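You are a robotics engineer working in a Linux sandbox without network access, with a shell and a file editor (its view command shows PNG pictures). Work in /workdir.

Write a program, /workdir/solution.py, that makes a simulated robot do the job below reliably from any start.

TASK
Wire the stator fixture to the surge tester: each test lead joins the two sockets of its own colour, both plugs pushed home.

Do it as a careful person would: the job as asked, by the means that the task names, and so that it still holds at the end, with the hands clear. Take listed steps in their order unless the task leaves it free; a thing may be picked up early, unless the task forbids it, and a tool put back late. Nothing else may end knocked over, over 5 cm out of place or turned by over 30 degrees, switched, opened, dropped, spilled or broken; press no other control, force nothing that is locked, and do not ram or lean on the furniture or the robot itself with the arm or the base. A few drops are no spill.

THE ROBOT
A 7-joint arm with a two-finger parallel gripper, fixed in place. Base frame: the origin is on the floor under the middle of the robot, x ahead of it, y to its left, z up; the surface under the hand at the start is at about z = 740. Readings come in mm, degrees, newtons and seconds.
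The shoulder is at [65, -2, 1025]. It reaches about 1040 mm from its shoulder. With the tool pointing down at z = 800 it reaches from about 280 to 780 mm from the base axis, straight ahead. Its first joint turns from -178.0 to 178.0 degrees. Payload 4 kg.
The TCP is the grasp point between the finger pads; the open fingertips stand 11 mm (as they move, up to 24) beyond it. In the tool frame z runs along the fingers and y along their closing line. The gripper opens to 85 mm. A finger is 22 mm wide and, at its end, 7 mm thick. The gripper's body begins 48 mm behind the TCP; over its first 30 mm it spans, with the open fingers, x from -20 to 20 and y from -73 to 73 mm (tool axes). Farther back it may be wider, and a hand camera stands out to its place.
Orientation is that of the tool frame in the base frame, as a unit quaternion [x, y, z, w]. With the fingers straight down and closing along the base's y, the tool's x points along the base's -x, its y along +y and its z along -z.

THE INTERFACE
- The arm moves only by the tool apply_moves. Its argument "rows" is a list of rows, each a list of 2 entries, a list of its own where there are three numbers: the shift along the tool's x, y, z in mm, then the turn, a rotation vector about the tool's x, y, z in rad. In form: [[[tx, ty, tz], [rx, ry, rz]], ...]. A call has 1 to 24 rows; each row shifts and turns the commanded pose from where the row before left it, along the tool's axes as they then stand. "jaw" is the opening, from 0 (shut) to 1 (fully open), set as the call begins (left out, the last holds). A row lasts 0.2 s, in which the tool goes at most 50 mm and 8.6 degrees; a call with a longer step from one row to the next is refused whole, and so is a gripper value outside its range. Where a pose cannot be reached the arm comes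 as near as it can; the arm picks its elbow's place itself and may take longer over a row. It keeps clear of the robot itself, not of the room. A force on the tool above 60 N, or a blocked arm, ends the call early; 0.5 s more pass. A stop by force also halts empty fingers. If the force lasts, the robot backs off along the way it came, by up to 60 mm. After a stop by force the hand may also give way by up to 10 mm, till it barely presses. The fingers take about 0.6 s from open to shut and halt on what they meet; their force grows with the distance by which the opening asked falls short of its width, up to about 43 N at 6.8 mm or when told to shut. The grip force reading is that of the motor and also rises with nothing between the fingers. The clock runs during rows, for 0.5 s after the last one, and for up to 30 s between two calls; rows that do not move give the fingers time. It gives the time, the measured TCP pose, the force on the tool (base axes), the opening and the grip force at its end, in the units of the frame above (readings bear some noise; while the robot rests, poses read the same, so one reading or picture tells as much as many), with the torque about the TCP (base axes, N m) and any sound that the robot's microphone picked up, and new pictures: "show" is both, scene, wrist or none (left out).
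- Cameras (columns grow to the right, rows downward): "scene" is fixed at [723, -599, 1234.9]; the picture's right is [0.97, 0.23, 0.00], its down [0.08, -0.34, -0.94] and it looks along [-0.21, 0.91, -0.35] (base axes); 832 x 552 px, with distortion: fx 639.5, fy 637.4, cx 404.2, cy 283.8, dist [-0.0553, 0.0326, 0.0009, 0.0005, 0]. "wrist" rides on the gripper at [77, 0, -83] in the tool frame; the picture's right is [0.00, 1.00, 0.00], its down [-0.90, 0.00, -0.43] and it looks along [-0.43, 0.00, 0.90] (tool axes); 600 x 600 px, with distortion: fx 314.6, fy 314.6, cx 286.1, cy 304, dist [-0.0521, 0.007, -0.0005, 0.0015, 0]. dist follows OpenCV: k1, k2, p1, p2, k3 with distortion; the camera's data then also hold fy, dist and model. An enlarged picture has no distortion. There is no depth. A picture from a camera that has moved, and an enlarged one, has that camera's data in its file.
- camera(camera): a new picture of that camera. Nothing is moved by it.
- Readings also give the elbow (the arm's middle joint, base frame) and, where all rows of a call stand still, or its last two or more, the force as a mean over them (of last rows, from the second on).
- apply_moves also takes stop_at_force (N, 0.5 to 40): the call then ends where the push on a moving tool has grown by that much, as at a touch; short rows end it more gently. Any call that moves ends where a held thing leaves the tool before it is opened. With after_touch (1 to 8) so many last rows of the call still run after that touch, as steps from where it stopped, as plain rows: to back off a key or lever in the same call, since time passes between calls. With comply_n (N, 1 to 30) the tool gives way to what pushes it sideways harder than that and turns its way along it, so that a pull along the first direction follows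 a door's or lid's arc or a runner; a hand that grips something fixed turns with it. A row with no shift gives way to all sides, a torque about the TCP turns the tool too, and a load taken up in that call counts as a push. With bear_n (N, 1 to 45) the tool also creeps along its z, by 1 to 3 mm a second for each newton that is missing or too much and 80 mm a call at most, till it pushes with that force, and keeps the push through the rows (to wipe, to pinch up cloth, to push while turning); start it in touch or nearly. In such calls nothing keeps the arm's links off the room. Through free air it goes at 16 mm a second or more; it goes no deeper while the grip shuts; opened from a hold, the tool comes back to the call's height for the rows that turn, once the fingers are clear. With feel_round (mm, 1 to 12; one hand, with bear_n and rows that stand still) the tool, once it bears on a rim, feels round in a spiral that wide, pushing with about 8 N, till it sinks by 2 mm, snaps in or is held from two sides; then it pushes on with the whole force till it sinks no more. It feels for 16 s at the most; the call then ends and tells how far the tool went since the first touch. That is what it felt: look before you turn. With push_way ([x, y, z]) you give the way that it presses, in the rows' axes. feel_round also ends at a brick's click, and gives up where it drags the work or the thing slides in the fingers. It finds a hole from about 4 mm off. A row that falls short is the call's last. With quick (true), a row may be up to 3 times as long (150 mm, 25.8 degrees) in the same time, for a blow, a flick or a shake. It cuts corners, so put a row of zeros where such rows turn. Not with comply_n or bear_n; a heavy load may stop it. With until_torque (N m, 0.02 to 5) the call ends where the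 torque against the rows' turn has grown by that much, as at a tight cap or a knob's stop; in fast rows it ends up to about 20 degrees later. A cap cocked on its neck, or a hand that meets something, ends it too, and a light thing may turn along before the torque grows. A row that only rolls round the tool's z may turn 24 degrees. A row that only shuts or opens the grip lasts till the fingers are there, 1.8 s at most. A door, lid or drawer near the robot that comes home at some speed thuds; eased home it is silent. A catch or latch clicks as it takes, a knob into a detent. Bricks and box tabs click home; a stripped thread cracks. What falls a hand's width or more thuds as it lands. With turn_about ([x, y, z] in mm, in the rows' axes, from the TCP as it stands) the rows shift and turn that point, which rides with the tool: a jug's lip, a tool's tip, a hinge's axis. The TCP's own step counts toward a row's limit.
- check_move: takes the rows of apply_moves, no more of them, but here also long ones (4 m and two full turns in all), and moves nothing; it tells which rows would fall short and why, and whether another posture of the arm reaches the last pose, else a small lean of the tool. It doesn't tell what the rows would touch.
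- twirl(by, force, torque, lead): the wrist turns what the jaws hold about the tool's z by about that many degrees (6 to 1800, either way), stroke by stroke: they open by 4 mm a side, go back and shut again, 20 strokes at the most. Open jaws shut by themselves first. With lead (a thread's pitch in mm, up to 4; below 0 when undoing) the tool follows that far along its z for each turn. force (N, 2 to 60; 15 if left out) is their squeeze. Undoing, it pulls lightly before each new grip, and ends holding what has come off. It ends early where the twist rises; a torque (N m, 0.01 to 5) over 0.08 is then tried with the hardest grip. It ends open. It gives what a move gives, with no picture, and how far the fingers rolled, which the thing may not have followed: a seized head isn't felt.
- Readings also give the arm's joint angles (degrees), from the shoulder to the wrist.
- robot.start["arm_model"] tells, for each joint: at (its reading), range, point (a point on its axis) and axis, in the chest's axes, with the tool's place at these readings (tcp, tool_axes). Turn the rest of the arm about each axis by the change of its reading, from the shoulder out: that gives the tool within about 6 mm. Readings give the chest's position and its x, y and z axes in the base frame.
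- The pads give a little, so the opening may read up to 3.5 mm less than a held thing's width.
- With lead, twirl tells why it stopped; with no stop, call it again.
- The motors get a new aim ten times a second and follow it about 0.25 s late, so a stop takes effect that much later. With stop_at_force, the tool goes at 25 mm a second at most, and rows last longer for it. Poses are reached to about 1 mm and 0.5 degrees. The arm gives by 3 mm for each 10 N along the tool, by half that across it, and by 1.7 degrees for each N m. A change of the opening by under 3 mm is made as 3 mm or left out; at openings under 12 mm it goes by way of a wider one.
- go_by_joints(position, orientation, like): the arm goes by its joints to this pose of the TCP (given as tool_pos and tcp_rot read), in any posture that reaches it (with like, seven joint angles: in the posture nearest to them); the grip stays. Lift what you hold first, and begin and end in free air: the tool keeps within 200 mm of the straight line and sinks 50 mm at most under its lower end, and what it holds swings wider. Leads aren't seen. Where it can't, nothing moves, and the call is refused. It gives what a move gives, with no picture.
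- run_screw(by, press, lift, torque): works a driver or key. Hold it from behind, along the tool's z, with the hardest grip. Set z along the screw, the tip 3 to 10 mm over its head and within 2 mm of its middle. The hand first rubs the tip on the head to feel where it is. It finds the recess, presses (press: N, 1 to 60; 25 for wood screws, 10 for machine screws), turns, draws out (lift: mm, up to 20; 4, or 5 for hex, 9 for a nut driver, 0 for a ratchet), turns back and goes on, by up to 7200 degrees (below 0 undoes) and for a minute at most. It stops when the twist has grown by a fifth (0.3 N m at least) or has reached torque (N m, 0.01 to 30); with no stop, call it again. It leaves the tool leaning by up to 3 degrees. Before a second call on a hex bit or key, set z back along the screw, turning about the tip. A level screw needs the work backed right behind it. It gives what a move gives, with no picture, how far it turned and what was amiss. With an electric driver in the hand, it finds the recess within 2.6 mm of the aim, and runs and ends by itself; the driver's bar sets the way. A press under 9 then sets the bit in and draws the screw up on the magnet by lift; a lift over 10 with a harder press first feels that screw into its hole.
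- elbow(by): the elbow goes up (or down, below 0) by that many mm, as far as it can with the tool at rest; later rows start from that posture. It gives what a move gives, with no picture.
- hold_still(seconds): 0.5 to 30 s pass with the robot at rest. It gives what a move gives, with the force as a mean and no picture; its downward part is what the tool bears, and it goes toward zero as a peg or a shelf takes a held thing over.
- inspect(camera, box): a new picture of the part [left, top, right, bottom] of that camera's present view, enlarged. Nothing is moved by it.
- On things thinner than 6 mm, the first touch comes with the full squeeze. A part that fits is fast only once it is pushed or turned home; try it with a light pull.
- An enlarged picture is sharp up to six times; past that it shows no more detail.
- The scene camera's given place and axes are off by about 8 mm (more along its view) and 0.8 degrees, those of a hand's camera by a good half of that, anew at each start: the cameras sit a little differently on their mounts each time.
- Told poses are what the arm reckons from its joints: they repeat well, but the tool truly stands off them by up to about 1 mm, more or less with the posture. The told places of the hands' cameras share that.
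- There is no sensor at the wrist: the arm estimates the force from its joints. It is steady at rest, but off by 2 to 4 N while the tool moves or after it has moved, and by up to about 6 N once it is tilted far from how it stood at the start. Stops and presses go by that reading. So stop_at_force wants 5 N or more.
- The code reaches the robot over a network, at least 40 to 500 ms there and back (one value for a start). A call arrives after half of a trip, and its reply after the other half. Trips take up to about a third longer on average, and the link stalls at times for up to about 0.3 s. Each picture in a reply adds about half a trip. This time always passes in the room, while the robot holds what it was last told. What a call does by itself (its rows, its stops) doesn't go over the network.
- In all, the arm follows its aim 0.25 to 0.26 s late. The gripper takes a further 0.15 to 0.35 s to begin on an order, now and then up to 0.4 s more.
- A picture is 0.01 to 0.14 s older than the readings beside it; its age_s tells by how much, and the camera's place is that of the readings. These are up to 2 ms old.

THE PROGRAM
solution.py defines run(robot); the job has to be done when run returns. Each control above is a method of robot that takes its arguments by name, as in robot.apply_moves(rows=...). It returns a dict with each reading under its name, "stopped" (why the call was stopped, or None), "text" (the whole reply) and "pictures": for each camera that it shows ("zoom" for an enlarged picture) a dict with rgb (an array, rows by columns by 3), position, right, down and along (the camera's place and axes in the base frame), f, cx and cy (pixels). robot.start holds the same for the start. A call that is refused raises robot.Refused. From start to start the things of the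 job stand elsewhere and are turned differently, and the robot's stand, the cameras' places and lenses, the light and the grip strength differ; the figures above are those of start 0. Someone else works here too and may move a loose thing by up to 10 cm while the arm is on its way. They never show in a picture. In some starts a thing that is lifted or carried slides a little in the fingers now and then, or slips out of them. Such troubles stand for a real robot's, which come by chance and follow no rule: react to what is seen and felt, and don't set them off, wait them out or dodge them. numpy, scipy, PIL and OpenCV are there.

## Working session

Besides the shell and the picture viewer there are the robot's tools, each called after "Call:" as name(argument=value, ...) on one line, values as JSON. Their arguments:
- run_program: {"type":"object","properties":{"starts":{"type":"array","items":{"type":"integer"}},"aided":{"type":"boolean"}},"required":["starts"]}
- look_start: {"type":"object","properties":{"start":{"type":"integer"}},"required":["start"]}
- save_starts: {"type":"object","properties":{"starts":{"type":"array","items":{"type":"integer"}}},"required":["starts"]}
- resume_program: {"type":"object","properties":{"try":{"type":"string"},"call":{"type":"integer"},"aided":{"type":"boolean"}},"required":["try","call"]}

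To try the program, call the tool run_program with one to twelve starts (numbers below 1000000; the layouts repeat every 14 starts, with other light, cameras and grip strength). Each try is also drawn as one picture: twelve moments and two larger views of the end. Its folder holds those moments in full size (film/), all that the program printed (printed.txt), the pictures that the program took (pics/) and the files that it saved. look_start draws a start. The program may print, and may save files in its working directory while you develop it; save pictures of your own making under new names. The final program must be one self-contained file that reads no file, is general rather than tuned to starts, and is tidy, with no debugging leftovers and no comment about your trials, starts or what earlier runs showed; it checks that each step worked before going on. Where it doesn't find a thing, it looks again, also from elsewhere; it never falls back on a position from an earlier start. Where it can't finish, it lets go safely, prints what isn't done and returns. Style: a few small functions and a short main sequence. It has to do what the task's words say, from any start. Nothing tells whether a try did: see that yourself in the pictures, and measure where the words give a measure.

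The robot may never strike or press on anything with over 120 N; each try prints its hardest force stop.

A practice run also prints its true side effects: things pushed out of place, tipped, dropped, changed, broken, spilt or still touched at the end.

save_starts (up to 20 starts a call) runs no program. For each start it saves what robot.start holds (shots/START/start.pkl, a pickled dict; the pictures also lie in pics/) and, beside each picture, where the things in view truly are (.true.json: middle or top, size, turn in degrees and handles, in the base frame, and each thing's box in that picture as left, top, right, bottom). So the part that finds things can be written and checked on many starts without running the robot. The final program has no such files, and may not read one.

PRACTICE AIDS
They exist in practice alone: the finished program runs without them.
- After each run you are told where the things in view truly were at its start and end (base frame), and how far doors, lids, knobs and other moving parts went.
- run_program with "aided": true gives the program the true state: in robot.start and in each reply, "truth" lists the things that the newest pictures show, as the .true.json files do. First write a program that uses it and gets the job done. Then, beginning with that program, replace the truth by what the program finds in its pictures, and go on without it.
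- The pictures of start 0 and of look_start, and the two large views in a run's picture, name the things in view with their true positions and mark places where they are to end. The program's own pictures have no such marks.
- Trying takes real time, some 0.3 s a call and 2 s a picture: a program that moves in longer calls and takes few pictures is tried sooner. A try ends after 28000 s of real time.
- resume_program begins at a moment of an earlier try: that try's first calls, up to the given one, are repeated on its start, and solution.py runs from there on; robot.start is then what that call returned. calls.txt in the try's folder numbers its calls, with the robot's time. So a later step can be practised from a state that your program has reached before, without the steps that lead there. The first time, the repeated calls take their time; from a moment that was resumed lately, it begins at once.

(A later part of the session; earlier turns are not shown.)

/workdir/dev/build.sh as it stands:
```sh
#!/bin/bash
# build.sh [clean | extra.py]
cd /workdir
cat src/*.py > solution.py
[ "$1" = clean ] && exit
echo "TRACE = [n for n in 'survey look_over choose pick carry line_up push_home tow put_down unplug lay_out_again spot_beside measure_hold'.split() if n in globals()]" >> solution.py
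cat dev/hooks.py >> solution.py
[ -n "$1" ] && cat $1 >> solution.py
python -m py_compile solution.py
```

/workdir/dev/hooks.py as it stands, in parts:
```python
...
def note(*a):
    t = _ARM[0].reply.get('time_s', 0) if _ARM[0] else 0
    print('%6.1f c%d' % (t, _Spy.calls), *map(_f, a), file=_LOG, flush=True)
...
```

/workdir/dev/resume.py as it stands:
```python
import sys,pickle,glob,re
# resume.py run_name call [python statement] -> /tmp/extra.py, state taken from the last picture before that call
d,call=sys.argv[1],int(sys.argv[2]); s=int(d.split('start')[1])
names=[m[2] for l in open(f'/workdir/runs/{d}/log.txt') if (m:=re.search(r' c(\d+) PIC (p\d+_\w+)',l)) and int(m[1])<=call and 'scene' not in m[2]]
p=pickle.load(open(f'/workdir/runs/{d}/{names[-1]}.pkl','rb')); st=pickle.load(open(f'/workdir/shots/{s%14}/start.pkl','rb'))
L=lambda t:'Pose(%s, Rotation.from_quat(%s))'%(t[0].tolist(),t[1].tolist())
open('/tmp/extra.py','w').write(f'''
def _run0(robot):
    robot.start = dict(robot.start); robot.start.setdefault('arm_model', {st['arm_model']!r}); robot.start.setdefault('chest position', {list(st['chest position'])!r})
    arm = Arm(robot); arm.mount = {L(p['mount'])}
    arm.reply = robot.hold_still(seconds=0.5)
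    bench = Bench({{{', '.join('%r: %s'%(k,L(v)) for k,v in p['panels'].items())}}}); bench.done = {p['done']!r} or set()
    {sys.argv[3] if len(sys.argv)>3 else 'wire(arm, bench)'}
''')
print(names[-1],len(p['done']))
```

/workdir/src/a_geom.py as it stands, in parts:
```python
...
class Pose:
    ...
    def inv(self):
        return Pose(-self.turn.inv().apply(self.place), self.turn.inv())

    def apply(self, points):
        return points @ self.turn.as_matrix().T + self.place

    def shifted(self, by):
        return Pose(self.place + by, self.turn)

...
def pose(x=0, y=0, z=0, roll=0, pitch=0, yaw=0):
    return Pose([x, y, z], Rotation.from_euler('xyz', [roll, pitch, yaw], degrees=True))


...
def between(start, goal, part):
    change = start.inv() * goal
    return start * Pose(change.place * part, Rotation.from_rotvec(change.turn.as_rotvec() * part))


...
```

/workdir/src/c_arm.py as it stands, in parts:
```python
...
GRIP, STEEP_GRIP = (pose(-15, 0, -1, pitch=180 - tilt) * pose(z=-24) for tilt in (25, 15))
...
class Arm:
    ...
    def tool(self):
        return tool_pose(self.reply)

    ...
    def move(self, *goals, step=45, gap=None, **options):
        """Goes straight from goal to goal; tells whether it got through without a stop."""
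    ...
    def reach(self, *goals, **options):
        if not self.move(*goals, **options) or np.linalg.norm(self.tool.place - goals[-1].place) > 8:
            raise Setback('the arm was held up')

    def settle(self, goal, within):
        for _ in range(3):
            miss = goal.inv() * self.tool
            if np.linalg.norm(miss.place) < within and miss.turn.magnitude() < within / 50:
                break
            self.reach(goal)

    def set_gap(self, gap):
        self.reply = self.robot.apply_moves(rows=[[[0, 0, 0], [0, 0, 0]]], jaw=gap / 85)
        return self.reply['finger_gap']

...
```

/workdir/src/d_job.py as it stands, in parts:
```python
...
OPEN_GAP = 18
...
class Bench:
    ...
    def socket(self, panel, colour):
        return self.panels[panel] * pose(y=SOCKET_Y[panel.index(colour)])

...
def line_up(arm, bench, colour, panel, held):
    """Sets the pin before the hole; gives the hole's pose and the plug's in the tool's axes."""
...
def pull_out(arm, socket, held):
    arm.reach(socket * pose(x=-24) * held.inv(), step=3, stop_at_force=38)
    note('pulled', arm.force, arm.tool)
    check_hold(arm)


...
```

```bash
cd /workdir && cat > dev/pushes.py <<'E'
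import re,sys,glob,numpy as np
for d in sys.argv[1:]:
    out=[]; P=[]; who=''
    for l in open(d+'/log.txt'):
        m=re.search(r'line_up +(\w+) (\w) ',l)
        if m: who=m[2]+m[1][:3]; P=[]
        m=re.search(r' push <(\S+) (\S+) (\S+)\|.*> \[(\S+), (\S+), (\S+)\] (\S+)',l)
        if m: P.append([float(x) for x in m.groups()[:6]]+['snap' in m[7]])
        if 'push_home' in l and P:
            A=np.array(P); k=A[:,3].argmax()
            out.append('%s%s %.0f(%.0f,%.0f)%s'%('' if 'True' in l else '!',who,A[k,3],A[k,4],A[k,5],'' if 'True' in l else '@%.0f'%A[k,0]))
    print(d.split('start')[1],' '.join(out))
E
python dev/pushes.py runs/016_* runs/014_*; python - <<'E'
import pickle,glob
for d in sorted(glob.glob('/workdir/runs/016_*')):
    if d.endswith('18'): continue
    H={}
    for f in sorted(glob.glob(d+'/p*.pkl')):
        for t in pickle.load(open(f,'rb'))['truth'] or []:
            if t['name'] in('surge tester','stator fixture'):
                h=H.setdefault(t['name'][:2],[]); v=(*t['centre'][:2],t['yaw'])
                if not h or max(abs(a-b) for a,b in zip(v,h[-1][1]))>1.5: h.append((f.split('/')[-1][1:4],v))
    print(d[-2:],{k:[(n,*map(int,v)) for n,v in h] for k,h in H.items() if len(h)>1})
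E
```

```text
14 Tred 14(2,-2) Fred 13(-0,-2) Fbla 14(-1,-2) Tbla 14(1,0) Tgre 11(0,-0) Tgre 13(2,1) Fgre 16(-1,0) Tblu 12(1,1) Fblu 14(-1,-6) Fyel 14(-1,-1) Tyel 18(1,0)
15 Tred 17(2,-4) Fred 12(4,-2) Fbla 15(3,-3) Tbla 16(4,-2) Tgre 22(3,-4) Fgre 18(1,-6) Fyel 14(1,-0) Tyel 16(3,1) Tblu 14(5,-2) Fblu 23(0,-1)
16 Tred 12(2,-1) Fred 15(1,-2) Fbla 17(4,-2) Tbla 19(-1,1) Tgre 14(5,-0) Fgre 17(-2,3) Fyel 14(-1,-2) Tyel 16(3,-1) Fyel 14(-0,1) Tblu 22(0,5) Fblu 13(-1,1)
17 Tred 16(2,-2) !Fred 30(-1,-4)@-4 !Fred 32(-2,-8)@-4 Fred 15(-2,-2) Tgre 15(3,-2) Fgre 12(-3,-0) Tgre 17(1,-2) Fbla 14(-2,-2) Tbla 15(2,0) Tblu 18(0,2) Fblu 15(1,-2) Fyel 15(-6,-0) Tyel 15(3,0)
18 Fred 12(0,-1) Tred 13(3,-0) Fbla 16(-2,0) Tbla 15(2,-3) !Tgre 18(1,2)@-2 Tgre 15(1,-2) Fgre 12(-2,0) Fyel 18(1,-1) !Tyel 15(1,5)@2 Tyel 14(1,-1) !Tblu 18(1,1)@4 Tblu 14(5,-1) Fblu 23(2,-2) !Tblu 15(3,2)@2 Tblu 15(4,-2) !Tblu 15(4,16)@2 !Tblu 16(4,0)@2 Tblu 14(3,1)
19 Tred 14(0,-1) Fred 14(-2,-2) Fbla 15(-2,-3) Tbla 15(-1,0) Tgre 17(-1,-1) Fgre 14(-4,-2) Fyel 14(-1,-2) !Tyel 23(-2,1)@5 Tyel 16(1,-3) Tblu 14(1,-2) Fblu 18(-3,-1)
20 Tred 13(1,0) !Fred 31(2,-4)@-1 Fred 10(1,0) Fbla 14(-2,-2) Tbla 17(1,1) Tgre 17(6,-6) Fgre 18(2,-3) Tgre 11(5,-3) Tblu 16(2,-1) !Fblu 14(1,-0)@-18 Tblu 16(2,-2) Fblu 26(-4,-8) Fyel 28(0,-4) Tyel 14(-0,-1)
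22 Tred 14(1,-1) !Fred 31(1,-10)@-3 Fred 16(-0,-1) Tgre 15(-0,1) Fgre 13(-0,0) Fbla 28(-5,-7) Tbla 16(-2,1) !Fbla 15(-4,-4)@-13 !Fbla 17(-3,-3)@-14 !Fbla 28(1,-8)@-7 Fbla 11(-2,-0) Tblu 15(-0,-0) Fblu 16(1,-1) Fyel 15(1,-2) Tyel 13(3,-1)
23 Tred 14(-4,-3) Fred 16(-1,-2) Fbla 15(-3,-2) Tbla 12(-0,1) Tgre 15(-3,-1) Tgre 14(-2,-1) Fgre 23(-4,2) Fyel 17(-5,-2) Tyel 13(0,0) Tblu 15(-1,-2) Fblu 12(-2,0)
25 Fred 28(-1,-3) Tred 21(0,-9) Fbla 14(0,0) Tbla 12(0,-2) Tgre 15(4,-4) Fgre 15(-3,-1) Tblu 13(-2,-3) Fblu 14(-3,-3) Fyel 14(2,-4) Tyel 14(1,-3)
26 Tred 20(-3,-3) Fred 24(-0,-5) Fbla 16(-3,1) Tbla 16(-1,3) Tgre 14(-1,-2) Fgre 12(1,-2) Fyel 23(-3,-4) Tyel 14(0,-1) Tblu 18(4,2) Fblu 14(-1,-1)
27 Tbla 14(3,-1) !Fbla 26(-1,-4)@-0 !Fbla 24(-0,0)@4 Fbla 13(-0,-2) Tred 15(3,-2) Fred 11(2,-1) Tgre 18(0,-1) Fgre 10(1,0) Tgre 15(2,-2) Tblu 17(-3,1) Fblu 16(3,-2) Fyel 14(-1,-1) Tyel 20(6,-1)
0  11(2,-0)  15(-2,-4)  16(-3,-0)  18(3,-4)  18(3,-4)  18(3,-4)  18(3,-4)  18(3,-4)  18(3,-4)
2  16(-0,-0) ! 27(4,-3)@2  27(4,-3)  27(4,-3)  27(4,-3)  27(4,-3)  27(4,-3)  27(4,-3)  27(4,-3)  27(4,-3)  27(4,-3)
7  20(-1,-4)  26(-3,-6)  26(-3,-6)  26(-3,-6)  26(-3,-6)  26(-3,-6)  26(-3,-6)  26(-3,-6)  26(-3,-6)  26(-3,-6)
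9  24(-1,-2)  24(-1,-2)  24(-1,-2)  24(-1,-2)  24(-1,-2)  24(-1,-2)  24(-1,-2)  24(-1,-2)  24(-1,-2)
14 {}
15 {}
16 {}
17 {}
19 {'su': [('003', 615, -133, -90), ('044', 600, -134, -87)]}
20 {}
22 {'st': [('009', 740, 408, -64), ('060', 744, 410, -62)]}
23 {}
25 {'su': [('003', 615, -133, -90), ('016', 617, -133, -91)]}
26 {'su': [('001', 564, 376, -45), ('010', 566, 378, -46)]}
27 {'st': [('009', 671, 421, -48), ('021', 657, 401, -53)]}
```

```bash
cd /workdir && cat > dev/pushlog.py <<'E'
import re,sys
# pushlog.py run who
d,who=sys.argv[1:3]; on=False; pic=''
for l in open('/workdir/runs/'+d+'/log.txt'):
    if 'PIC' in l: pic=l.split()[-1][:4]
    m=re.search(r'line_up +(\w+) (\w) (<.*?>) -> \[(<.*?>) (<.*?>)',l)
    if m:
        on=m[2]+m[1][:3]==who
        if on: print('\n'+pic,'was',m[3],'hole',m[4],'held',m[5])
    m=re.search(r' push <(\S+) (\S+) (\S+)\|.*> \[(\S+), (\S+), (\S+)\] (\S+)',l)
    if m and on: print('%s:%.0f,%.0f,%.0f%s'%(m[1],float(m[4]),float(m[5]),float(m[6]),'*'*('snap' in m[7])),end=' ')
E
for a in "016_start17 Fred" "016_start20 Fred" "016_start22 Fred" "016_start22 Fbla" "016_start27 Fbla" "016_start19 Tyel" "016_start25 Fred"; do python dev/pushlog.py $a; done
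```

```text
p013 was <-14.7 -0.3 29.9|179.6 -24.8 180.0> hole <657.2 253.5 787.1|-0.0 -0.0 37.1> held <-14.5 0.3 29.4|179.5 -25.7 -179.7>
-16.5:0,0,0 -15.3:1,1,1 -13.4:3,-1,-0 -12.4:4,-1,0 -10.9:7,-0,-1 -7.8:4,-0,-1 -7.3:7,-0,-2 -7.0:9,-1,-3 -6.5:12,-2,-3 -5.9:16,-2,-2 -5.8:19,-2,-3 -5.5:21,-3,-4 -5.4:26,-2,-6 -4.7:29,-2,-5 -4.3:30,-1,-5 -3.8:30,-1,-4 
p021 was <-14.3 -0.3 29.2|-179.9 -25.0 -179.9> hole <657.0 253.3 787.0|-0.0 -0.0 37.2> held <-13.8 0.8 29.0|-179.8 -25.8 179.7>
-17.1:0,0,0 -15.4:0,1,0 -13.8:-0,2,0 -12.0:3,1,-1 -11.2:5,-0,-3 -10.6:8,-1,-3 -7.2:5,1,-2 -7.2:9,0,-5 -6.7:12,-1,-6 -6.2:15,-1,-7 -5.9:18,-1,-8 -6.0:21,-1,-8 -5.8:22,-1,-8 -5.7:25,-2,-8 -5.1:28,-1,-9 -4.5:30,-2,-8 -3.9:32,-2,-8 
p029 was <-13.9 -0.5 29.6|179.6 -25.1 -179.8> hole <657.3 253.5 787.1|-0.0 -0.0 37.1> held <-14.2 0.5 30.4|179.8 -25.6 179.8>
-17.2:0,0,0 -15.0:-2,1,0 -13.5:-1,1,0 -11.7:0,-1,0 -10.6:3,-0,-1 -10.1:4,-0,-0 -6.4:2,-0,-1 -6.0:5,0,0 -5.2:6,0,0 -4.5:10,-2,-2 -3.9:12,-1,-2 -3.2:15,-2,-2 0.7:9,-0,1* 
p017 was <-13.6 0.2 29.4|-179.8 -25.3 179.9> hole <574.1 382.3 786.9|-0.0 -0.0 43.3> held <-12.9 -0.4 28.8|-179.9 -26.8 -179.9>
-16.6:0,0,0 -14.9:1,-0,3 -12.9:2,1,1 -11.7:3,-0,0 -10.8:4,0,-3 -8.1:3,0,1 -6.6:6,1,-1 -6.6:11,1,-3 -6.4:15,1,-5 -6.2:17,-0,-5 -5.6:19,0,-3 -5.3:22,0,-4 -4.7:27,0,-4 -3.3:27,1,-7 -2.0:29,2,-5 -1.2:31,2,-4 
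p018 was <-12.9 -0.4 28.8|-179.9 -26.8 -179.9> hole <574.0 382.4 786.9|-0.0 -0.0 43.3> held <-11.2 -0.5 28.1|-179.8 -27.1 179.9>
-17.4:0,0,0 -14.9:-1,-1,0 -12.5:-1,-1,2 -10.9:-1,-1,2 -9.9:1,0,2 -8.7:3,1,0 -5.3:0,2,2 -4.6:3,0,1 -3.6:6,1,-0 -2.7:7,1,-2 -2.2:10,1,0 1.4:8,1,2* 
p023 was <-14.0 -0.4 29.5|180.0 -24.6 -180.0> hole <626.5 393.0 786.7|-0.0 -0.0 25.9> held <-13.3 0.1 29.0|179.8 -25.7 -179.6>
-17.0:0,0,0 -14.9:-0,-3,-1 -13.1:1,-2,-1 -12.2:4,-2,-2 -11.4:6,-2,-3 -8.0:4,-3,-3 -7.5:9,-3,-5 -6.8:12,-2,-5 -6.0:14,-2,-6 -5.6:17,-1,-7 -5.2:20,-1,-7 -4.8:25,-1,-8 -4.7:26,0,-7 -3.5:29,1,-10 -2.7:31,1,-10 
p024 was <-13.3 0.1 29.0|179.8 -25.7 -179.6> hole <626.4 393.0 786.5|-0.0 -0.0 25.9> held <-13.3 0.3 29.5|179.9 -24.7 -179.7>
-16.1:0,0,0 -14.7:0,1,-0 -12.7:2,-0,0 -11.0:2,-2,2 -9.9:3,-0,0 -8.7:4,0,-1 -5.5:3,-1,1 -4.6:6,-2,2 -4.0:8,-3,2 -3.1:13,-1,1 -2.7:16,-0,-1 1.4:10,-0,1* 
p036 was <-13.6 -0.3 30.1|-180.0 -25.2 -179.7> hole <673.8 295.3 786.6|-0.0 -0.0 26.1> held <-15.0 0.6 31.0|-179.5 -25.3 179.2>
-16.8:0,0,0 -15.1:0,-1,-2 -13.4:2,0,-1 -11.8:3,2,-2 -10.8:6,1,-2 -7.9:6,-0,-2 -5.8:7,-0,-2 -5.5:9,-0,-4 -4.8:12,-2,-5 -4.7:14,-3,-6 -4.6:17,-3,-7 -4.5:21,-3,-8 -4.4:22,-4,-7 -4.1:26,-4,-7 -3.2:28,-5,-7 -0.8:25,-3,-5 4.7:17,-2,-1* 
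p057 was <-14.3 -0.6 29.8|179.9 -25.2 -179.9> hole <674.9 295.3 786.7|-0.0 -0.0 26.5> held <-13.4 0.4 28.6|-179.9 -27.9 179.5>
-17.5:0,0,0 -17.5:5,-2,-1 -17.4:9,-2,-3 -14.4:6,-3,-1 -14.0:7,-2,-1 -13.4:11,-2,-3 -12.9:15,-4,-4 
p058 was <-13.4 0.4 28.6|-179.9 -27.9 179.5> hole <674.8 295.5 787.0|-0.0 -0.0 26.5> held <-12.2 0.6 27.8|-179.8 -30.0 179.4>
-17.0:0,0,0 -16.5:3,-0,-0 -15.7:7,-1,-1 -15.4:7,-1,-2 -15.0:9,-1,-2 -14.2:13,-2,-2 -14.1:17,-3,-3 
p059 was <-12.2 0.6 27.8|-179.8 -30.0 179.4> hole <674.9 295.2 786.8|-0.0 -0.0 26.5> held <-12.0 0.3 30.1|-179.8 -32.4 179.4>
-16.5:0,0,0 -15.7:2,-0,2 -14.6:5,-0,1 -13.5:8,2,-1 -12.9:10,2,-3 -9.7:7,-1,-1 -9.7:10,-1,-2 -9.7:13,-1,-4 -9.6:17,-1,-5 -9.6:20,-1,-6 -9.4:24,0,-7 -8.4:25,-1,-8 -7.3:28,1,-8 -6.9:27,-0,-8 -3.8:27,-0,-6 -1.8:24,-0,-4 0.1:24,2,-3 2.1:25,1,-3 3.7:27,3,-4 
p067 was <-13.8 0.2 29.2|179.7 -25.2 180.0> hole <680.6 295.9 786.6|-0.0 -0.0 27.7> held <-14.9 0.3 31.6|179.9 -24.6 179.5>
-17.4:0,0,0 -15.3:-1,1,-0 -13.3:0,-0,0 -11.6:-0,1,-0 -10.0:0,-0,-1 -8.8:4,-1,2 -7.7:7,-0,1 -4.5:5,0,2 -3.8:5,-1,3 -2.8:8,-2,1 -2.1:11,-2,-0 -1.8:11,-2,1 2.2:9,-1,4* 
p017 was <-12.9 0.8 29.6|-179.9 -25.3 179.8> hole <638.7 296.0 787.9|0.0 -0.0 42.2> held <-13.4 0.6 28.7|179.9 -25.7 -179.8>
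-17.3:0,0,0 -15.1:0,0,1 -13.1:1,-0,1 -11.5:2,0,1 -10.3:5,-0,-0 -9.2:5,-1,-0 -6.0:3,0,-0 -4.7:6,0,-1 -4.3:9,0,-4 -4.2:12,0,-4 -3.7:15,-0,-4 -3.4:18,-1,-4 -3.4:22,-1,-5 -2.3:25,-1,-7 -1.1:26,-1,-5 -0.2:26,-1,-4 3.0:25,-0,-4 4.5:25,0,-3 
p018 was <-13.4 0.6 28.7|179.9 -25.7 -179.8> hole <639.4 295.2 788.5|0.0 -0.0 42.2> held <-10.4 0.9 27.8|179.9 -27.8 -179.8>
-16.7:0,0,0 -14.8:1,0,-0 -12.8:0,-0,0 -10.6:0,-0,2 -9.2:2,-1,3 -8.2:4,-1,3 -7.1:5,-1,4 -3.6:3,-2,3 -3.3:6,-2,4 -2.9:7,-2,5 -1.9:10,-3,4 -1.1:12,-2,4 1.7:12,-3,4 1.7:16,-2,3 1.7:19,-2,1 2.6:22,-2,1 3.6:24,-0,0 
p024 was <-13.7 -0.1 29.6|179.9 -25.0 -179.8> hole <613.3 278.8 788.0|-0.0 -0.0 37.0> held <-14.9 0.4 30.3|179.6 -25.3 -179.3>
-16.9:0,0,0 -14.4:-0,-1,0 -13.0:-0,1,-0 -11.4:0,1,-1 -10.2:2,2,-1 -9.4:4,0,-1 -6.3:2,1,-1 -5.1:4,1,-1 -4.7:7,0,-1 -3.6:10,-0,-2 -2.8:13,-0,-2 1.0:8,-1,-2* 
p043 was <-13.3 0.2 30.0|179.8 -25.1 180.0> hole <556.3 -97.5 788.6|-0.0 -0.0 -0.3> held <-15.5 0.2 30.1|179.9 -22.8 179.9>
-17.0:0,0,0 -14.5:-1,-1,-1 -13.0:-1,-0,-0 -10.9:-0,-0,-1 -9.5:2,-1,1 -8.0:2,1,1 -7.4:3,1,2 -5.7:4,1,2 -3.3:2,-0,4 -2.1:4,0,6 -2.0:7,-1,4 -2.0:9,0,5 -1.1:11,1,5 -1.0:14,1,3 -0.5:17,0,2 -0.4:19,1,3 1.1:21,0,2 2.8:20,-1,5 4.8:23,-2,1 
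p047 was <-13.9 0.1 30.0|-179.9 -25.2 180.0> hole <539.2 -101.8 788.1|-0.0 -0.0 3.1> held <-15.1 -0.1 30.5|179.8 -24.0 -179.2>
-16.7:0,0,0 -14.9:-1,0,-0 -12.7:-1,-0,-1 -11.7:-0,-1,0 -10.3:3,0,-1 -9.6:6,1,-0 -6.1:3,1,-1 -5.2:4,1,-0 -4.5:7,1,-2 -4.0:9,0,-2 -3.5:12,0,-3 -3.1:15,1,-4 -2.7:16,1,-3 1.9:12,2,-1* 
p011 was <-14.6 -0.9 29.4|179.7 -25.2 -179.5> hole <609.9 -335.3 787.1|-0.0 -0.0 -19.5> held <-13.9 0.4 28.4|-179.9 -25.0 179.5>
-17.4:0,0,0 -15.8:1,1,-1 -13.8:1,1,-2 -12.6:3,0,0 -11.5:6,0,-1 -10.7:7,-0,-2 -7.1:3,1,0 -6.8:7,-0,-1 -6.5:9,-0,-2 -6.4:13,-1,-3 -6.2:16,-0,-3 -5.9:19,-1,-4 -4.8:21,-1,-4 -4.6:23,-1,-3 -3.7:27,-2,-4 -2.8:28,-1,-3 2.6:22,-1,-1* 
```

```bash
cd /workdir && grep -E 'carry +red F' runs/016_start17/log.txt | cut -c1-60; python dev/resume.py 016_start17 $(grep -E 'carry +red F' runs/016_start17/log.txt | head -1 | awk '{print substr($2,2)}') "experiment(arm, bench)" && cat >> /tmp/extra.py <<'E'
def push2(arm, socket, held, rest, gain, limit=22):
    rec = []
    for _ in range(24):
        place = (socket.inv() * arm.tool * held).place
        push = socket.turn.inv().apply(rest - arm.force)
        snapped = 'snap' in str(arm.reply.get('heard'))
        rec.append('%.1f/%.1f:%.0f,%.0f,%.0f' % (place[0], place[2], *push))
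        if snapped or push[0] > limit or place[0] > 4: break
        aside = 0.7 * place if (place[0] < -14.5 or not gain) else 0.2 * place + gain * push
        arm.move(between(arm.tool, socket * pose(*place) * held.inv(), 0.7).shifted(socket.turn.apply([2, -aside[1], -aside[2]])))
    arm.move(arm.tool.shifted(socket.turn.apply([-0.4 * max(0, push[0]), 0, 0])))
    note('TRACE', ' '.join(rec))
    return snapped, max((r.split(':')[1] for r in rec), key=lambda r: float(r.split(',')[0]))
def experiment(arm, bench):
    panel = [p for p in bench.panels if p[0] == 'blue'][0]; held = GRIP.inv()
    for dz, dp in [(0, 0), (-0.7, 0), (0.7, 0), (0, 2), (0, -2)]:
        for gain in (0, 0.2, 0.35):
            hole, held = line_up(arm, bench, 'red', panel, held)
            aim = hole * pose(x=-14, z=dz) * pose(pitch=dp) * pose(x=14)
            arm.settle(aim * pose(x=-17) * held.inv(), 0.3)
            ok, peak = push2(arm, aim, held, arm.force, gain); txt = '%s %s' % (ok, peak)
            for again in range(3):
                arm.set_gap(OPEN_GAP); depth = 0 if ok else min(0, (hole.inv() * arm.tool * held).place[0])
                held = GRIP.inv(); arm.reach(hole * pose(x=depth) * GRIP); arm.settle(hole * pose(x=depth) * GRIP, 0.4); rest = arm.force; arm.set_gap(0)
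                if ok: break
                ok, peak = push2(arm, hole, held, rest, 0.3); txt += ' | regrip %s %s' % (ok, peak)
            note('RESULT', dz, dp, gain, txt)
            pull_out(arm, hole, held)
E
dev/build.sh /tmp/extra.py
```

```text
 103.1 c65 carry   red F <-14.7 -0.3 29.9|179.6 -24.8 180.0>
 178.7 c115 carry   red F <-14.3 -0.3 29.2|-179.9 -25.0 -179
 244.5 c163 carry   red F <-13.9 -0.5 29.6|179.6 -25.1 -179.
p012_carry 1
```

Call:
resume_program(try="016_start17", call=65)

```text
start 17: the program ran to its end; ended at 108 s after 2 calls; force stops 0; side effects: test lead red fixture plug is still touched; picture: runs/017_start17/film.png
truly, at the start (base frame, mm): blue test lead middle [256.0, 378.0, 743.0]; blue test plug middle [310.0, 483.0, 746.0], turned -42.0 degrees; blue test plug middle [355.0, 442.0, 746.0], turned -42.0 degrees; green test lead middle [302.0, 260.0, 743.0]; green test plug middle [362.0, 362.0, 746.0], turned -45.0 degrees; green test plug middle [404.0, 319.0, 746.0], turned -45.0 degrees; red test lead middle [364.0, 190.0, 743.0]; red test plug middle [438.0, 282.0, 746.0], turned -53.0 degrees; red test plug middle [474.0, 234.0, 746.0], turned -53.0 degrees; black test lead middle [459.0, -22.0, 742.0]; black test plug middle [482.0, 94.0, 746.0], turned -26.0 degrees; black test plug middle [536.0, 68.0, 746.0], turned -26.0 degrees; yellow test lead middle [575.0, -80.0, 743.0]; yellow test plug middle [667.0, -5.0, 746.0], turned -65.0 degrees; yellow test plug middle [692.0, -59.0, 746.0], turned -65.0 degrees
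truly, at the end (base frame, mm): blue test lead middle [256.0, 378.0, 743.0]; blue test plug middle [310.0, 483.0, 746.0], turned -42.0 degrees; blue test plug middle [355.0, 442.0, 746.0], turned -42.0 degrees; green test lead middle [302.0, 260.0, 743.0]; green test plug middle [362.0, 362.0, 747.0], turned -45.0 degrees; green test plug middle [404.0, 319.0, 747.0], turned -45.0 degrees; red test lead middle [459.0, 259.0, 764.0]; red test plug middle [428.0, 412.0, 788.0], turned -45.0 degrees; red test plug middle [619.0, 224.0, 784.0], turned -53.0 degrees; black test lead middle [459.0, -22.0, 742.0]; black test plug middle [482.0, 94.0, 746.0], turned -26.0 degrees; black test plug middle [536.0, 68.0, 746.0], turned -26.0 degrees; yellow test lead middle [575.0, -80.0, 743.0]; yellow test plug middle [667.0, -5.0, 746.0], turned -65.0 degrees; yellow test plug middle [692.0, -59.0, 746.0], turned -65.0 degrees; stator fixture middle [766.0, 290.0, 781.0], turned -53.0 degrees
~~~~~~~^^^^^^^^^^^^
  File "solution.py", line 1072, in experiment
    hole, held = line_up(arm, bench, 'red', panel, held)
                 ~~~~~~~^^^^^^^^^^^^^^^^^^^^^^^^^^^^^^^^
  File "solution.py", line 1010, in w
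    try: out = fn(*a, **k)
               ~~^^^^^^^^^
  File "solution.py", line 759, in line_up
    view = arm.look_closely((arm.tool * held).apply(MIDDLE), 24)
  File "solution.py", line 404, in look_closely
    x, y, z = (self.tool * self.lens).inv().apply(point)
                           ^^^^^^^^^
AttributeError: 'Arm' object has no attribute 'lens'. Did you mean: 'links'?

END done 1 sim 108.1 real 8
```

```bash
cd /workdir && grep -E 'RESULT|SETBACK|STOP|Error' runs/017_start17/log.txt | cut -c1-150; grep TRACE runs/017_start17/log.txt | head -4 | cut -c1-420
```

```text
AttributeError: 'Arm' object has no attribute 'lens'. Did you mean: 'links'?
```

```bash
cd /workdir && sed -i 's/arm.reply = robot.hold_still(seconds=0.5)/arm.reply = robot.hold_still(seconds=0.5); arm.look()/' dev/resume.py /tmp/extra.py && dev/build.sh /tmp/extra.py
```

```text
(no output)
```

Call:
resume_program(try="016_start17", call=65)

```text
start 17: the program ran to its end; ended at 145 s after 38 calls; force stops 0; side effects: stator fixture is still touched; picture: runs/018_start17/film.png
truly, at the start (base frame, mm): blue test lead middle [256.0, 378.0, 743.0]; blue test plug middle [310.0, 483.0, 746.0], turned -42.0 degrees; blue test plug middle [355.0, 442.0, 746.0], turned -42.0 degrees; green test lead middle [302.0, 260.0, 743.0]; green test plug middle [362.0, 362.0, 746.0], turned -45.0 degrees; green test plug middle [404.0, 319.0, 746.0], turned -45.0 degrees; red test lead middle [364.0, 190.0, 743.0]; red test plug middle [438.0, 282.0, 746.0], turned -53.0 degrees; red test plug middle [474.0, 234.0, 746.0], turned -53.0 degrees; black test lead middle [459.0, -22.0, 742.0]; black test plug middle [482.0, 94.0, 746.0], turned -26.0 degrees; black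 test plug middle [536.0, 68.0, 746.0], turned -26.0 degrees; yellow test lead middle [575.0, -80.0, 743.0]; yellow test plug middle [667.0, -5.0, 746.0], turned -65.0 degrees; yellow test plug middle [692.0, -59.0, 746.0], turned -65.0 degrees
truly, at the end (base frame, mm): blue test lead middle [256.0, 378.0, 743.0]; blue test plug middle [310.0, 483.0, 746.0], turned -42.0 degrees; blue test plug middle [355.0, 442.0, 746.0], turned -42.0 degrees; green test lead middle [302.0, 260.0, 743.0]; green test plug middle [362.0, 362.0, 747.0], turned -45.0 degrees; green test plug middle [404.0, 319.0, 747.0], turned -45.0 degrees; red test lead middle [445.0, 279.0, 754.0]; red test plug middle [428.0, 412.0, 788.0], turned -45.0 degrees; red test plug middle [612.0, 255.0, 747.0], turned -89.0 degrees; black test lead middle [459.0, -22.0, 742.0]; black test plug middle [482.0, 94.0, 746.0], turned -26.0 degrees; black test plug middle [536.0, 68.0, 746.0], turned -26.0 degrees; yellow test lead middle [575.0, -80.0, 743.0]; yellow test plug middle [667.0, -5.0, 746.0], turned -65.0 degrees; yellow test plug middle [692.0, -59.0, 746.0], turned -65.0 degrees; stator fixture middle [766.0, 290.0, 781.0], turned -53.0 degrees
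Traceback (most recent call last):
  File "solution.py", line 1044, in run
    try: _run0(_Spy(robot))
         ~~~~~^^^^^^^^^^^^^
  File "solution.py", line 1054, in _run0
    experiment(arm, bench)
    ~~~~~~~~~~^^^^^^^^^^^^
  File "solution.py", line 1078, in experiment
    held = GRIP.inv(); arm.reach(hole * pose(x=depth) * GRIP); arm.settle(hole * pose(x=depth) * GRIP, 0.4); rest = arm.force; arm.set_gap(0)
                       ~~~~~~~~~^^^^^^^^^^^^^^^^^^^^^^^^^^^^^
  File "solution.py", line 379, in reach
    raise Setback('the arm was held up')
<run_path>.Setback: the arm was held up

END done 1 sim 144.8 real 97
```

```bash
cd /workdir && grep -E 'RESULT|SETBACK|STOP|Error' runs/018_start17/log.txt | cut -c1-150; grep TRACE runs/018_start17/log.txt | head -4 | cut -c1-420
```

```text
 128.7 c24   STOP apply_moves stopped in row 1: the arm was blocked; the commanded pose is now the measured one [-0.50 0.50 1.10] [626.50 227.90 802.9
 141.6 c36 TRACE -18.3/-0.6:0,0,0 -18.2/-0.7:5,-0,-1 -18.0/-1.4:8,-0,2 -17.5/-1.9:8,-0,2 -17.4/-1.9:7,0,3 -17.2/-2.4:8,0,3 -17.2/-2.3:7,0,5 -17.1/-1.4:7,0,6 -16.5/-0.9:7,1,5 -16.4/-0.7:8,1,4 -16.4/-0.8:8,1,3 -16.4/-0.7:9,1,3 -16.1/-0.9:9,1,3 -16.4/-1.1:-18,-0,2 -16.4/-1.0:-14,-0,2 -16.5/-1.0:-11,-1,2 -16.4/-1.0:-6,-2,1 -16.4/-1.1:-2,-2,1 -16.3/-1.0:0,-1,2 -16.3/-1.1:3,-1,3 -16.3/-1.4:5,-1,2 -15.9/-1.4:7,-1,3 -15.8/-1
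```

```bash
cd /workdir && head -12 runs/018_start17/log.txt | cut -c1-260; sed -n '66,72p' runs/018_start17/calls.txt; grep -A4 -m1 'push_home.*False' runs/016_start17/log.txt | cut -c1-200; python dev/jm.py 3 540 018_start17:2 016_start17:13 018_start17:end
```

```text
 104.7 c2 PIC p001__run0
 108.5 c4 PIC p002_line_up
 108.5 c4   fit <1.3 0.4 -0.0|0.0 0.1 -0.4> [0.62, 0.33]
 108.5 c4   fit <-0.8 0.3 -1.1|-0.0 2.9 -0.6> [0.5, 0.25]
 108.5 c4   fit <0.5 0.3 -1.1|0.0 -3.2 -0.4> [0.25, 0.35]
 108.5 c4   fit <5.0 0.4 0.4|0.0 0.8 -0.3> [0.62, 0.31]
 108.5 c4   fit <1.5 0.4 -0.5|-0.0 3.8 -0.5> [0.48, 0.25]
 108.5 c4   fit <3.3 0.4 -0.5|0.0 -1.3 -0.3> [0.29, 0.31]
 108.5 c4   fit <-2.8 0.4 -0.4|0.0 -0.4 -0.4> [0.6, 0.31]
 108.5 c4   fit <-1.5 0.3 -0.0|0.0 1.3 -0.5> [0.38, 0.23]
 108.5 c4   fit <-3.2 0.4 1.8|0.0 -10.2 -0.4> [0.6, 0.31]
 108.5 c4 measure_hold  red <608.0 215.5 803.1|-179.9 25.1 -142.8> <-14.0 -0.0 29.4|-180.0 -25.0 180.0> -> <-15.1 0.4 30.0|179.8 -25.1 -179.6> J 
66 104.7 s hold_still
67 105.0 s camera
68 108.5 s apply_moves
69 108.8 s inspect
70 111.1 s apply_moves
71 112.1 s apply_moves
72 113.0 s apply_moves
 127.8 c87 push_home  <657.2 253.5 787.1|-0.0 -0.0 37.1> <-14.5 0.3 29.4|179.5 -25.7 -179.7> -> False J 
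 134.7 c90 put_down   -> None J 
 140.6 c94 travel -> None J [83, 43, 92, 114, -69, 82, -70]
 140.6 c95 PIC p014_hover
 140.6 c95 look_over   [437.34, 321.64, 785.0] -> {red:[<595.6 210.7 746.5|-0.0 -0.0 -12.4>(1.18, 0.6)] green:[<412.6 328.8 746.4|-0.0 -0.0 44.8>(1.42, 0.92) <370.7 371.2 746.4|-0.0 -0.0 44.7>(1.41, 0
```

View /workdir/v/m.png

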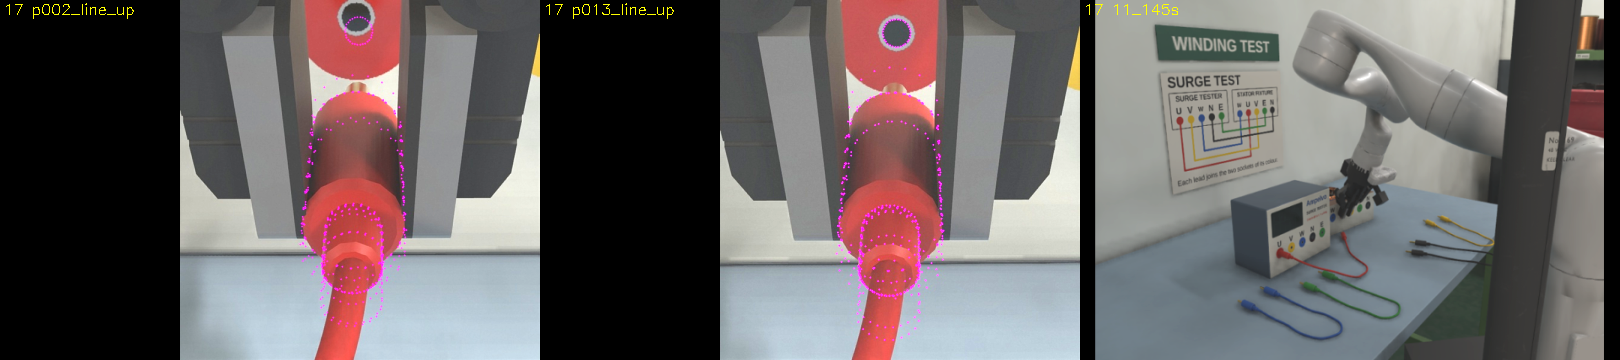

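```bash
cd /workdir && python - <<'E'
import pickle,re,glob
print(pickle.load(open('shots/0/start.pkl','rb'))['arm_model']['range'])
for s in (17,18,19,20,22,27,25):
    out=[];J=None
    for l in open(f'runs/016_start{s}/log.txt'):
        m=re.search(r'line_up +(\w+) (\w) .* J (\[.*\])',l)
        if m: who=m[2]+m[1][:3]; J=m[3].replace(' ','')
        if 'push_home' in l and ('False' in l or s==25 and 'red' in who): out.append(who+J)
    print(s,' '.join(out))
E
grep -n -B1 -A3 -m1 'c88\|c89' runs/016_start17/log.txt | cut -c1-200; sed -n '86,91p' runs/016_start17/calls.txt; grep -c . runs/016_start17/printed.txt; ls runs/016_start17 | grep -v '^p[0-9]'
```

```text
[[-175.0, 175.0], [-126.0, 126.0], [-175.0, 175.0], [2.0, 145.0], [-175.0, 175.0], [-117.0, 117.0], [-175.0, 175.0]]
17 Fred[58,68,77,101,-97,69,-96] Fred[23,43,8,100,133,-18,61]
18 Tgre[32,42,-33,114,90,36,105] Tyel[62,35,0,118,-118,-6,-74] Tblu[46,33,-13,124,-95,-8,-86] Tblu[9,69,-84,125,-81,-70,-85] Tblu[9,74,-86,131,-71,-76,-92] Tblu[8,70,-87,133,-78,-74,-92]
19 Tyel[-39,36,-31,123,79,12,120]
20 Fred[-5,74,-79,102,99,61,122] Fblu[14,48,-38,104,-106,-24,-58]
22 Fred[2,74,-77,90,98,67,110] Fbla[12,47,-21,95,-126,-18,-46] Fbla[15,46,-16,98,-123,-12,-52] Fbla[20,45,-8,101,-119,-5,-58]
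27 Fbla[-16,70,-74,97,89,52,138] Fbla[-17,70,-74,98,92,50,136]
25 Fred[0,57,61,102,-87,52,-99] Tred[28,43,57,130,-101,40,-76]
86 126.9 s apply_moves
87 127.8 s apply_moves
88 129.9 s apply_moves
89 132.3 s apply_moves
90 134.7 s apply_moves
91 136.0 s apply_moves
4
calls.txt
film
film.png
log.txt
pics
printed.txt
solution.py
```

```bash
cd /workdir && sed -i "s/held = GRIP.inv()$/held = GRIP.inv(); carry(arm, bench, 'red', panel, held)/" /tmp/extra.py && grep -n "carry(arm" /tmp/extra.py && dev/build.sh /tmp/extra.py
```

```text
22:    panel = [p for p in bench.panels if p[0] == 'blue'][0]; held = GRIP.inv(); carry(arm, bench, 'red', panel, held)
```

Call:
resume_program(try="016_start17", call=65)

```text
start 17: the program ran to its end; ended at 593 s after 448 calls; force stops 0; side effects: test lead red fixture plug is still touched; picture: runs/019_start17/film.png
truly, at the start (base frame, mm): blue test lead middle [256.0, 378.0, 743.0]; blue test plug middle [310.0, 483.0, 746.0], turned -42.0 degrees; blue test plug middle [355.0, 442.0, 746.0], turned -42.0 degrees; green test lead middle [302.0, 260.0, 743.0]; green test plug middle [362.0, 362.0, 746.0], turned -45.0 degrees; green test plug middle [404.0, 319.0, 746.0], turned -45.0 degrees; red test lead middle [364.0, 190.0, 743.0]; red test plug middle [438.0, 282.0, 746.0], turned -53.0 degrees; red test plug middle [474.0, 234.0, 746.0], turned -53.0 degrees; black test lead middle [459.0, -22.0, 742.0]; black test plug middle [482.0, 94.0, 746.0], turned -26.0 degrees; black test plug middle [536.0, 68.0, 746.0], turned -26.0 degrees; yellow test lead middle [575.0, -80.0, 743.0]; yellow test plug middle [667.0, -5.0, 746.0], turned -65.0 degrees; yellow test plug middle [692.0,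 -59.0, 746.0], turned -65.0 degrees
truly, at the end (base frame, mm): blue test lead middle [256.0, 378.0, 743.0]; blue test plug middle [310.0, 483.0, 746.0], turned -42.0 degrees; blue test plug middle [355.0, 442.0, 746.0], turned -42.0 degrees; green test lead middle [302.0, 260.0, 743.0]; green test plug middle [362.0, 362.0, 747.0], turned -45.0 degrees; green test plug middle [404.0, 319.0, 747.0], turned -45.0 degrees; red test lead middle [466.0, 262.0, 766.0]; red test plug middle [428.0, 412.0, 788.0], turned -45.0 degrees; red test plug middle [628.0, 232.0, 788.0], turned -53.0 degrees; black test lead middle [459.0, -22.0, 742.0]; black test plug middle [482.0, 94.0, 746.0], turned -26.0 degrees; black test plug middle [536.0, 68.0, 746.0], turned -26.0 degrees; yellow test lead middle [575.0, -80.0, 743.0]; yellow test plug middle [667.0, -5.0, 746.0], turned -65.0 degrees; yellow test plug middle [692.0, -59.0, 746.0], turned -65.0 degrees; stator fixture middle [766.0, 290.0, 781.0], turned -53.0 degrees
END done 1 sim 593.4 real 1020
```

```bash
cd /workdir && grep -E 'RESULT|SETBACK|STOP|Error' runs/019_start17/log.txt | cut -c1-150; grep TRACE runs/019_start17/log.txt | head -4 | cut -c1-420
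```

```text
 137.9 c31 RESULT 0 0 0 True 18,2,-1
 164.0 c54 RESULT 0 0 0.20 True 16,-1,-3
 195.1 c83 RESULT 0 0 0.35 True 22,-1,-1
 239.5 c123 RESULT -0.70 0 0 False 23,-1,-6 | regrip True 19,-1,-4
 265.1 c146 RESULT -0.70 0 0.20 True 14,-1,-3
 295.7 c175 RESULT -0.70 0 0.35 True 16,-1,-1
 326.4 c203 RESULT 0.70 0 0 True 16,-0,-2
 357.8 c232 RESULT 0.70 0 0.20 True 20,-1,-2
 386.1 c258 RESULT 0.70 0 0.35 True 13,-1,-1
 419.6 c287 RESULT 0 2 0 True 16,-3,-6
 449.7 c315 RESULT 0 2 0.20 True 15,-1,-2
 479.3 c343 RESULT 0 2 0.35 True 15,-0,-2
 519.7 c381 RESULT 0 -2 0 False 24,-4,-2 | regrip True 12,-1,-2
 557.8 c416 RESULT 0 -2 0.20 False 25,-2,-3 | regrip True 15,-2,-2
 591.0 c447 RESULT 0 -2 0.35 True 21,-1,-2
 130.5 c25 TRACE -16.8/-0.3:0,0,0 -14.7/-0.3:2,1,0 -12.9/-0.2:2,2,1 -11.4/0.1:3,2,-0 -10.2/-0.0:6,2,-0 -9.3/0.2:9,1,-1 -5.8/0.0:5,3,1 -5.2/-0.0:8,3,-0 -4.6/0.0:12,4,-1 -3.7/0.1:15,3,-1 -3.0/0.1:18,2,-1 1.1/0.1:14,2,-2
 158.5 c50 TRACE -17.0/0.4:0,0,0 -15.2/0.5:-0,-0,-0 -13.7/0.2:1,2,-1 -11.8/0.6:5,1,-3 -10.7/0.2:7,1,-2 -7.5/0.6:3,2,-2 -7.3/0.6:5,0,-1 -6.1/0.3:9,1,-3 -5.6/0.6:11,-0,-2 -5.2/0.5:13,-0,-2 -4.5/0.1:16,-1,-3 -1.0/0.6:11,1,-1
 188.4 c77 TRACE -17.0/0.1:0,0,0 -14.9/0.3:1,0,1 -13.5/0.1:2,1,-0 -12.0/-0.0:4,0,-0 -11.3/-0.0:6,0,-0 -8.3/0.0:4,-0,0 -7.3/0.2:6,0,0 -6.6/0.0:10,-2,-2 -5.7/-0.1:13,-1,-3 -5.4/-0.1:15,-1,-1 -5.1/-0.2:18,-1,-2 -4.4/-0.1:19,-1,-1 -4.4/-0.1:22,-1,-1 -0.1/0.6:17,-1,0
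 219.2 c105 TRACE -16.8/0.1:0,0,0 -15.0/-0.6:1,1,-1 -13.2/0.3:2,1,-1 -13.3/0.1:6,1,-2 -13.2/-0.0:10,-1,-4 -9.7/-0.2:8,-1,-3 -7.8/-0.7:10,0,-3 -6.4/-0.4:10,1,-3 -5.8/-0.4:12,-0,-3 -5.8/-0.3:15,0,-4 -5.8/-0.3:18,0,-3 -5.5/-0.3:23,-1,-6
```

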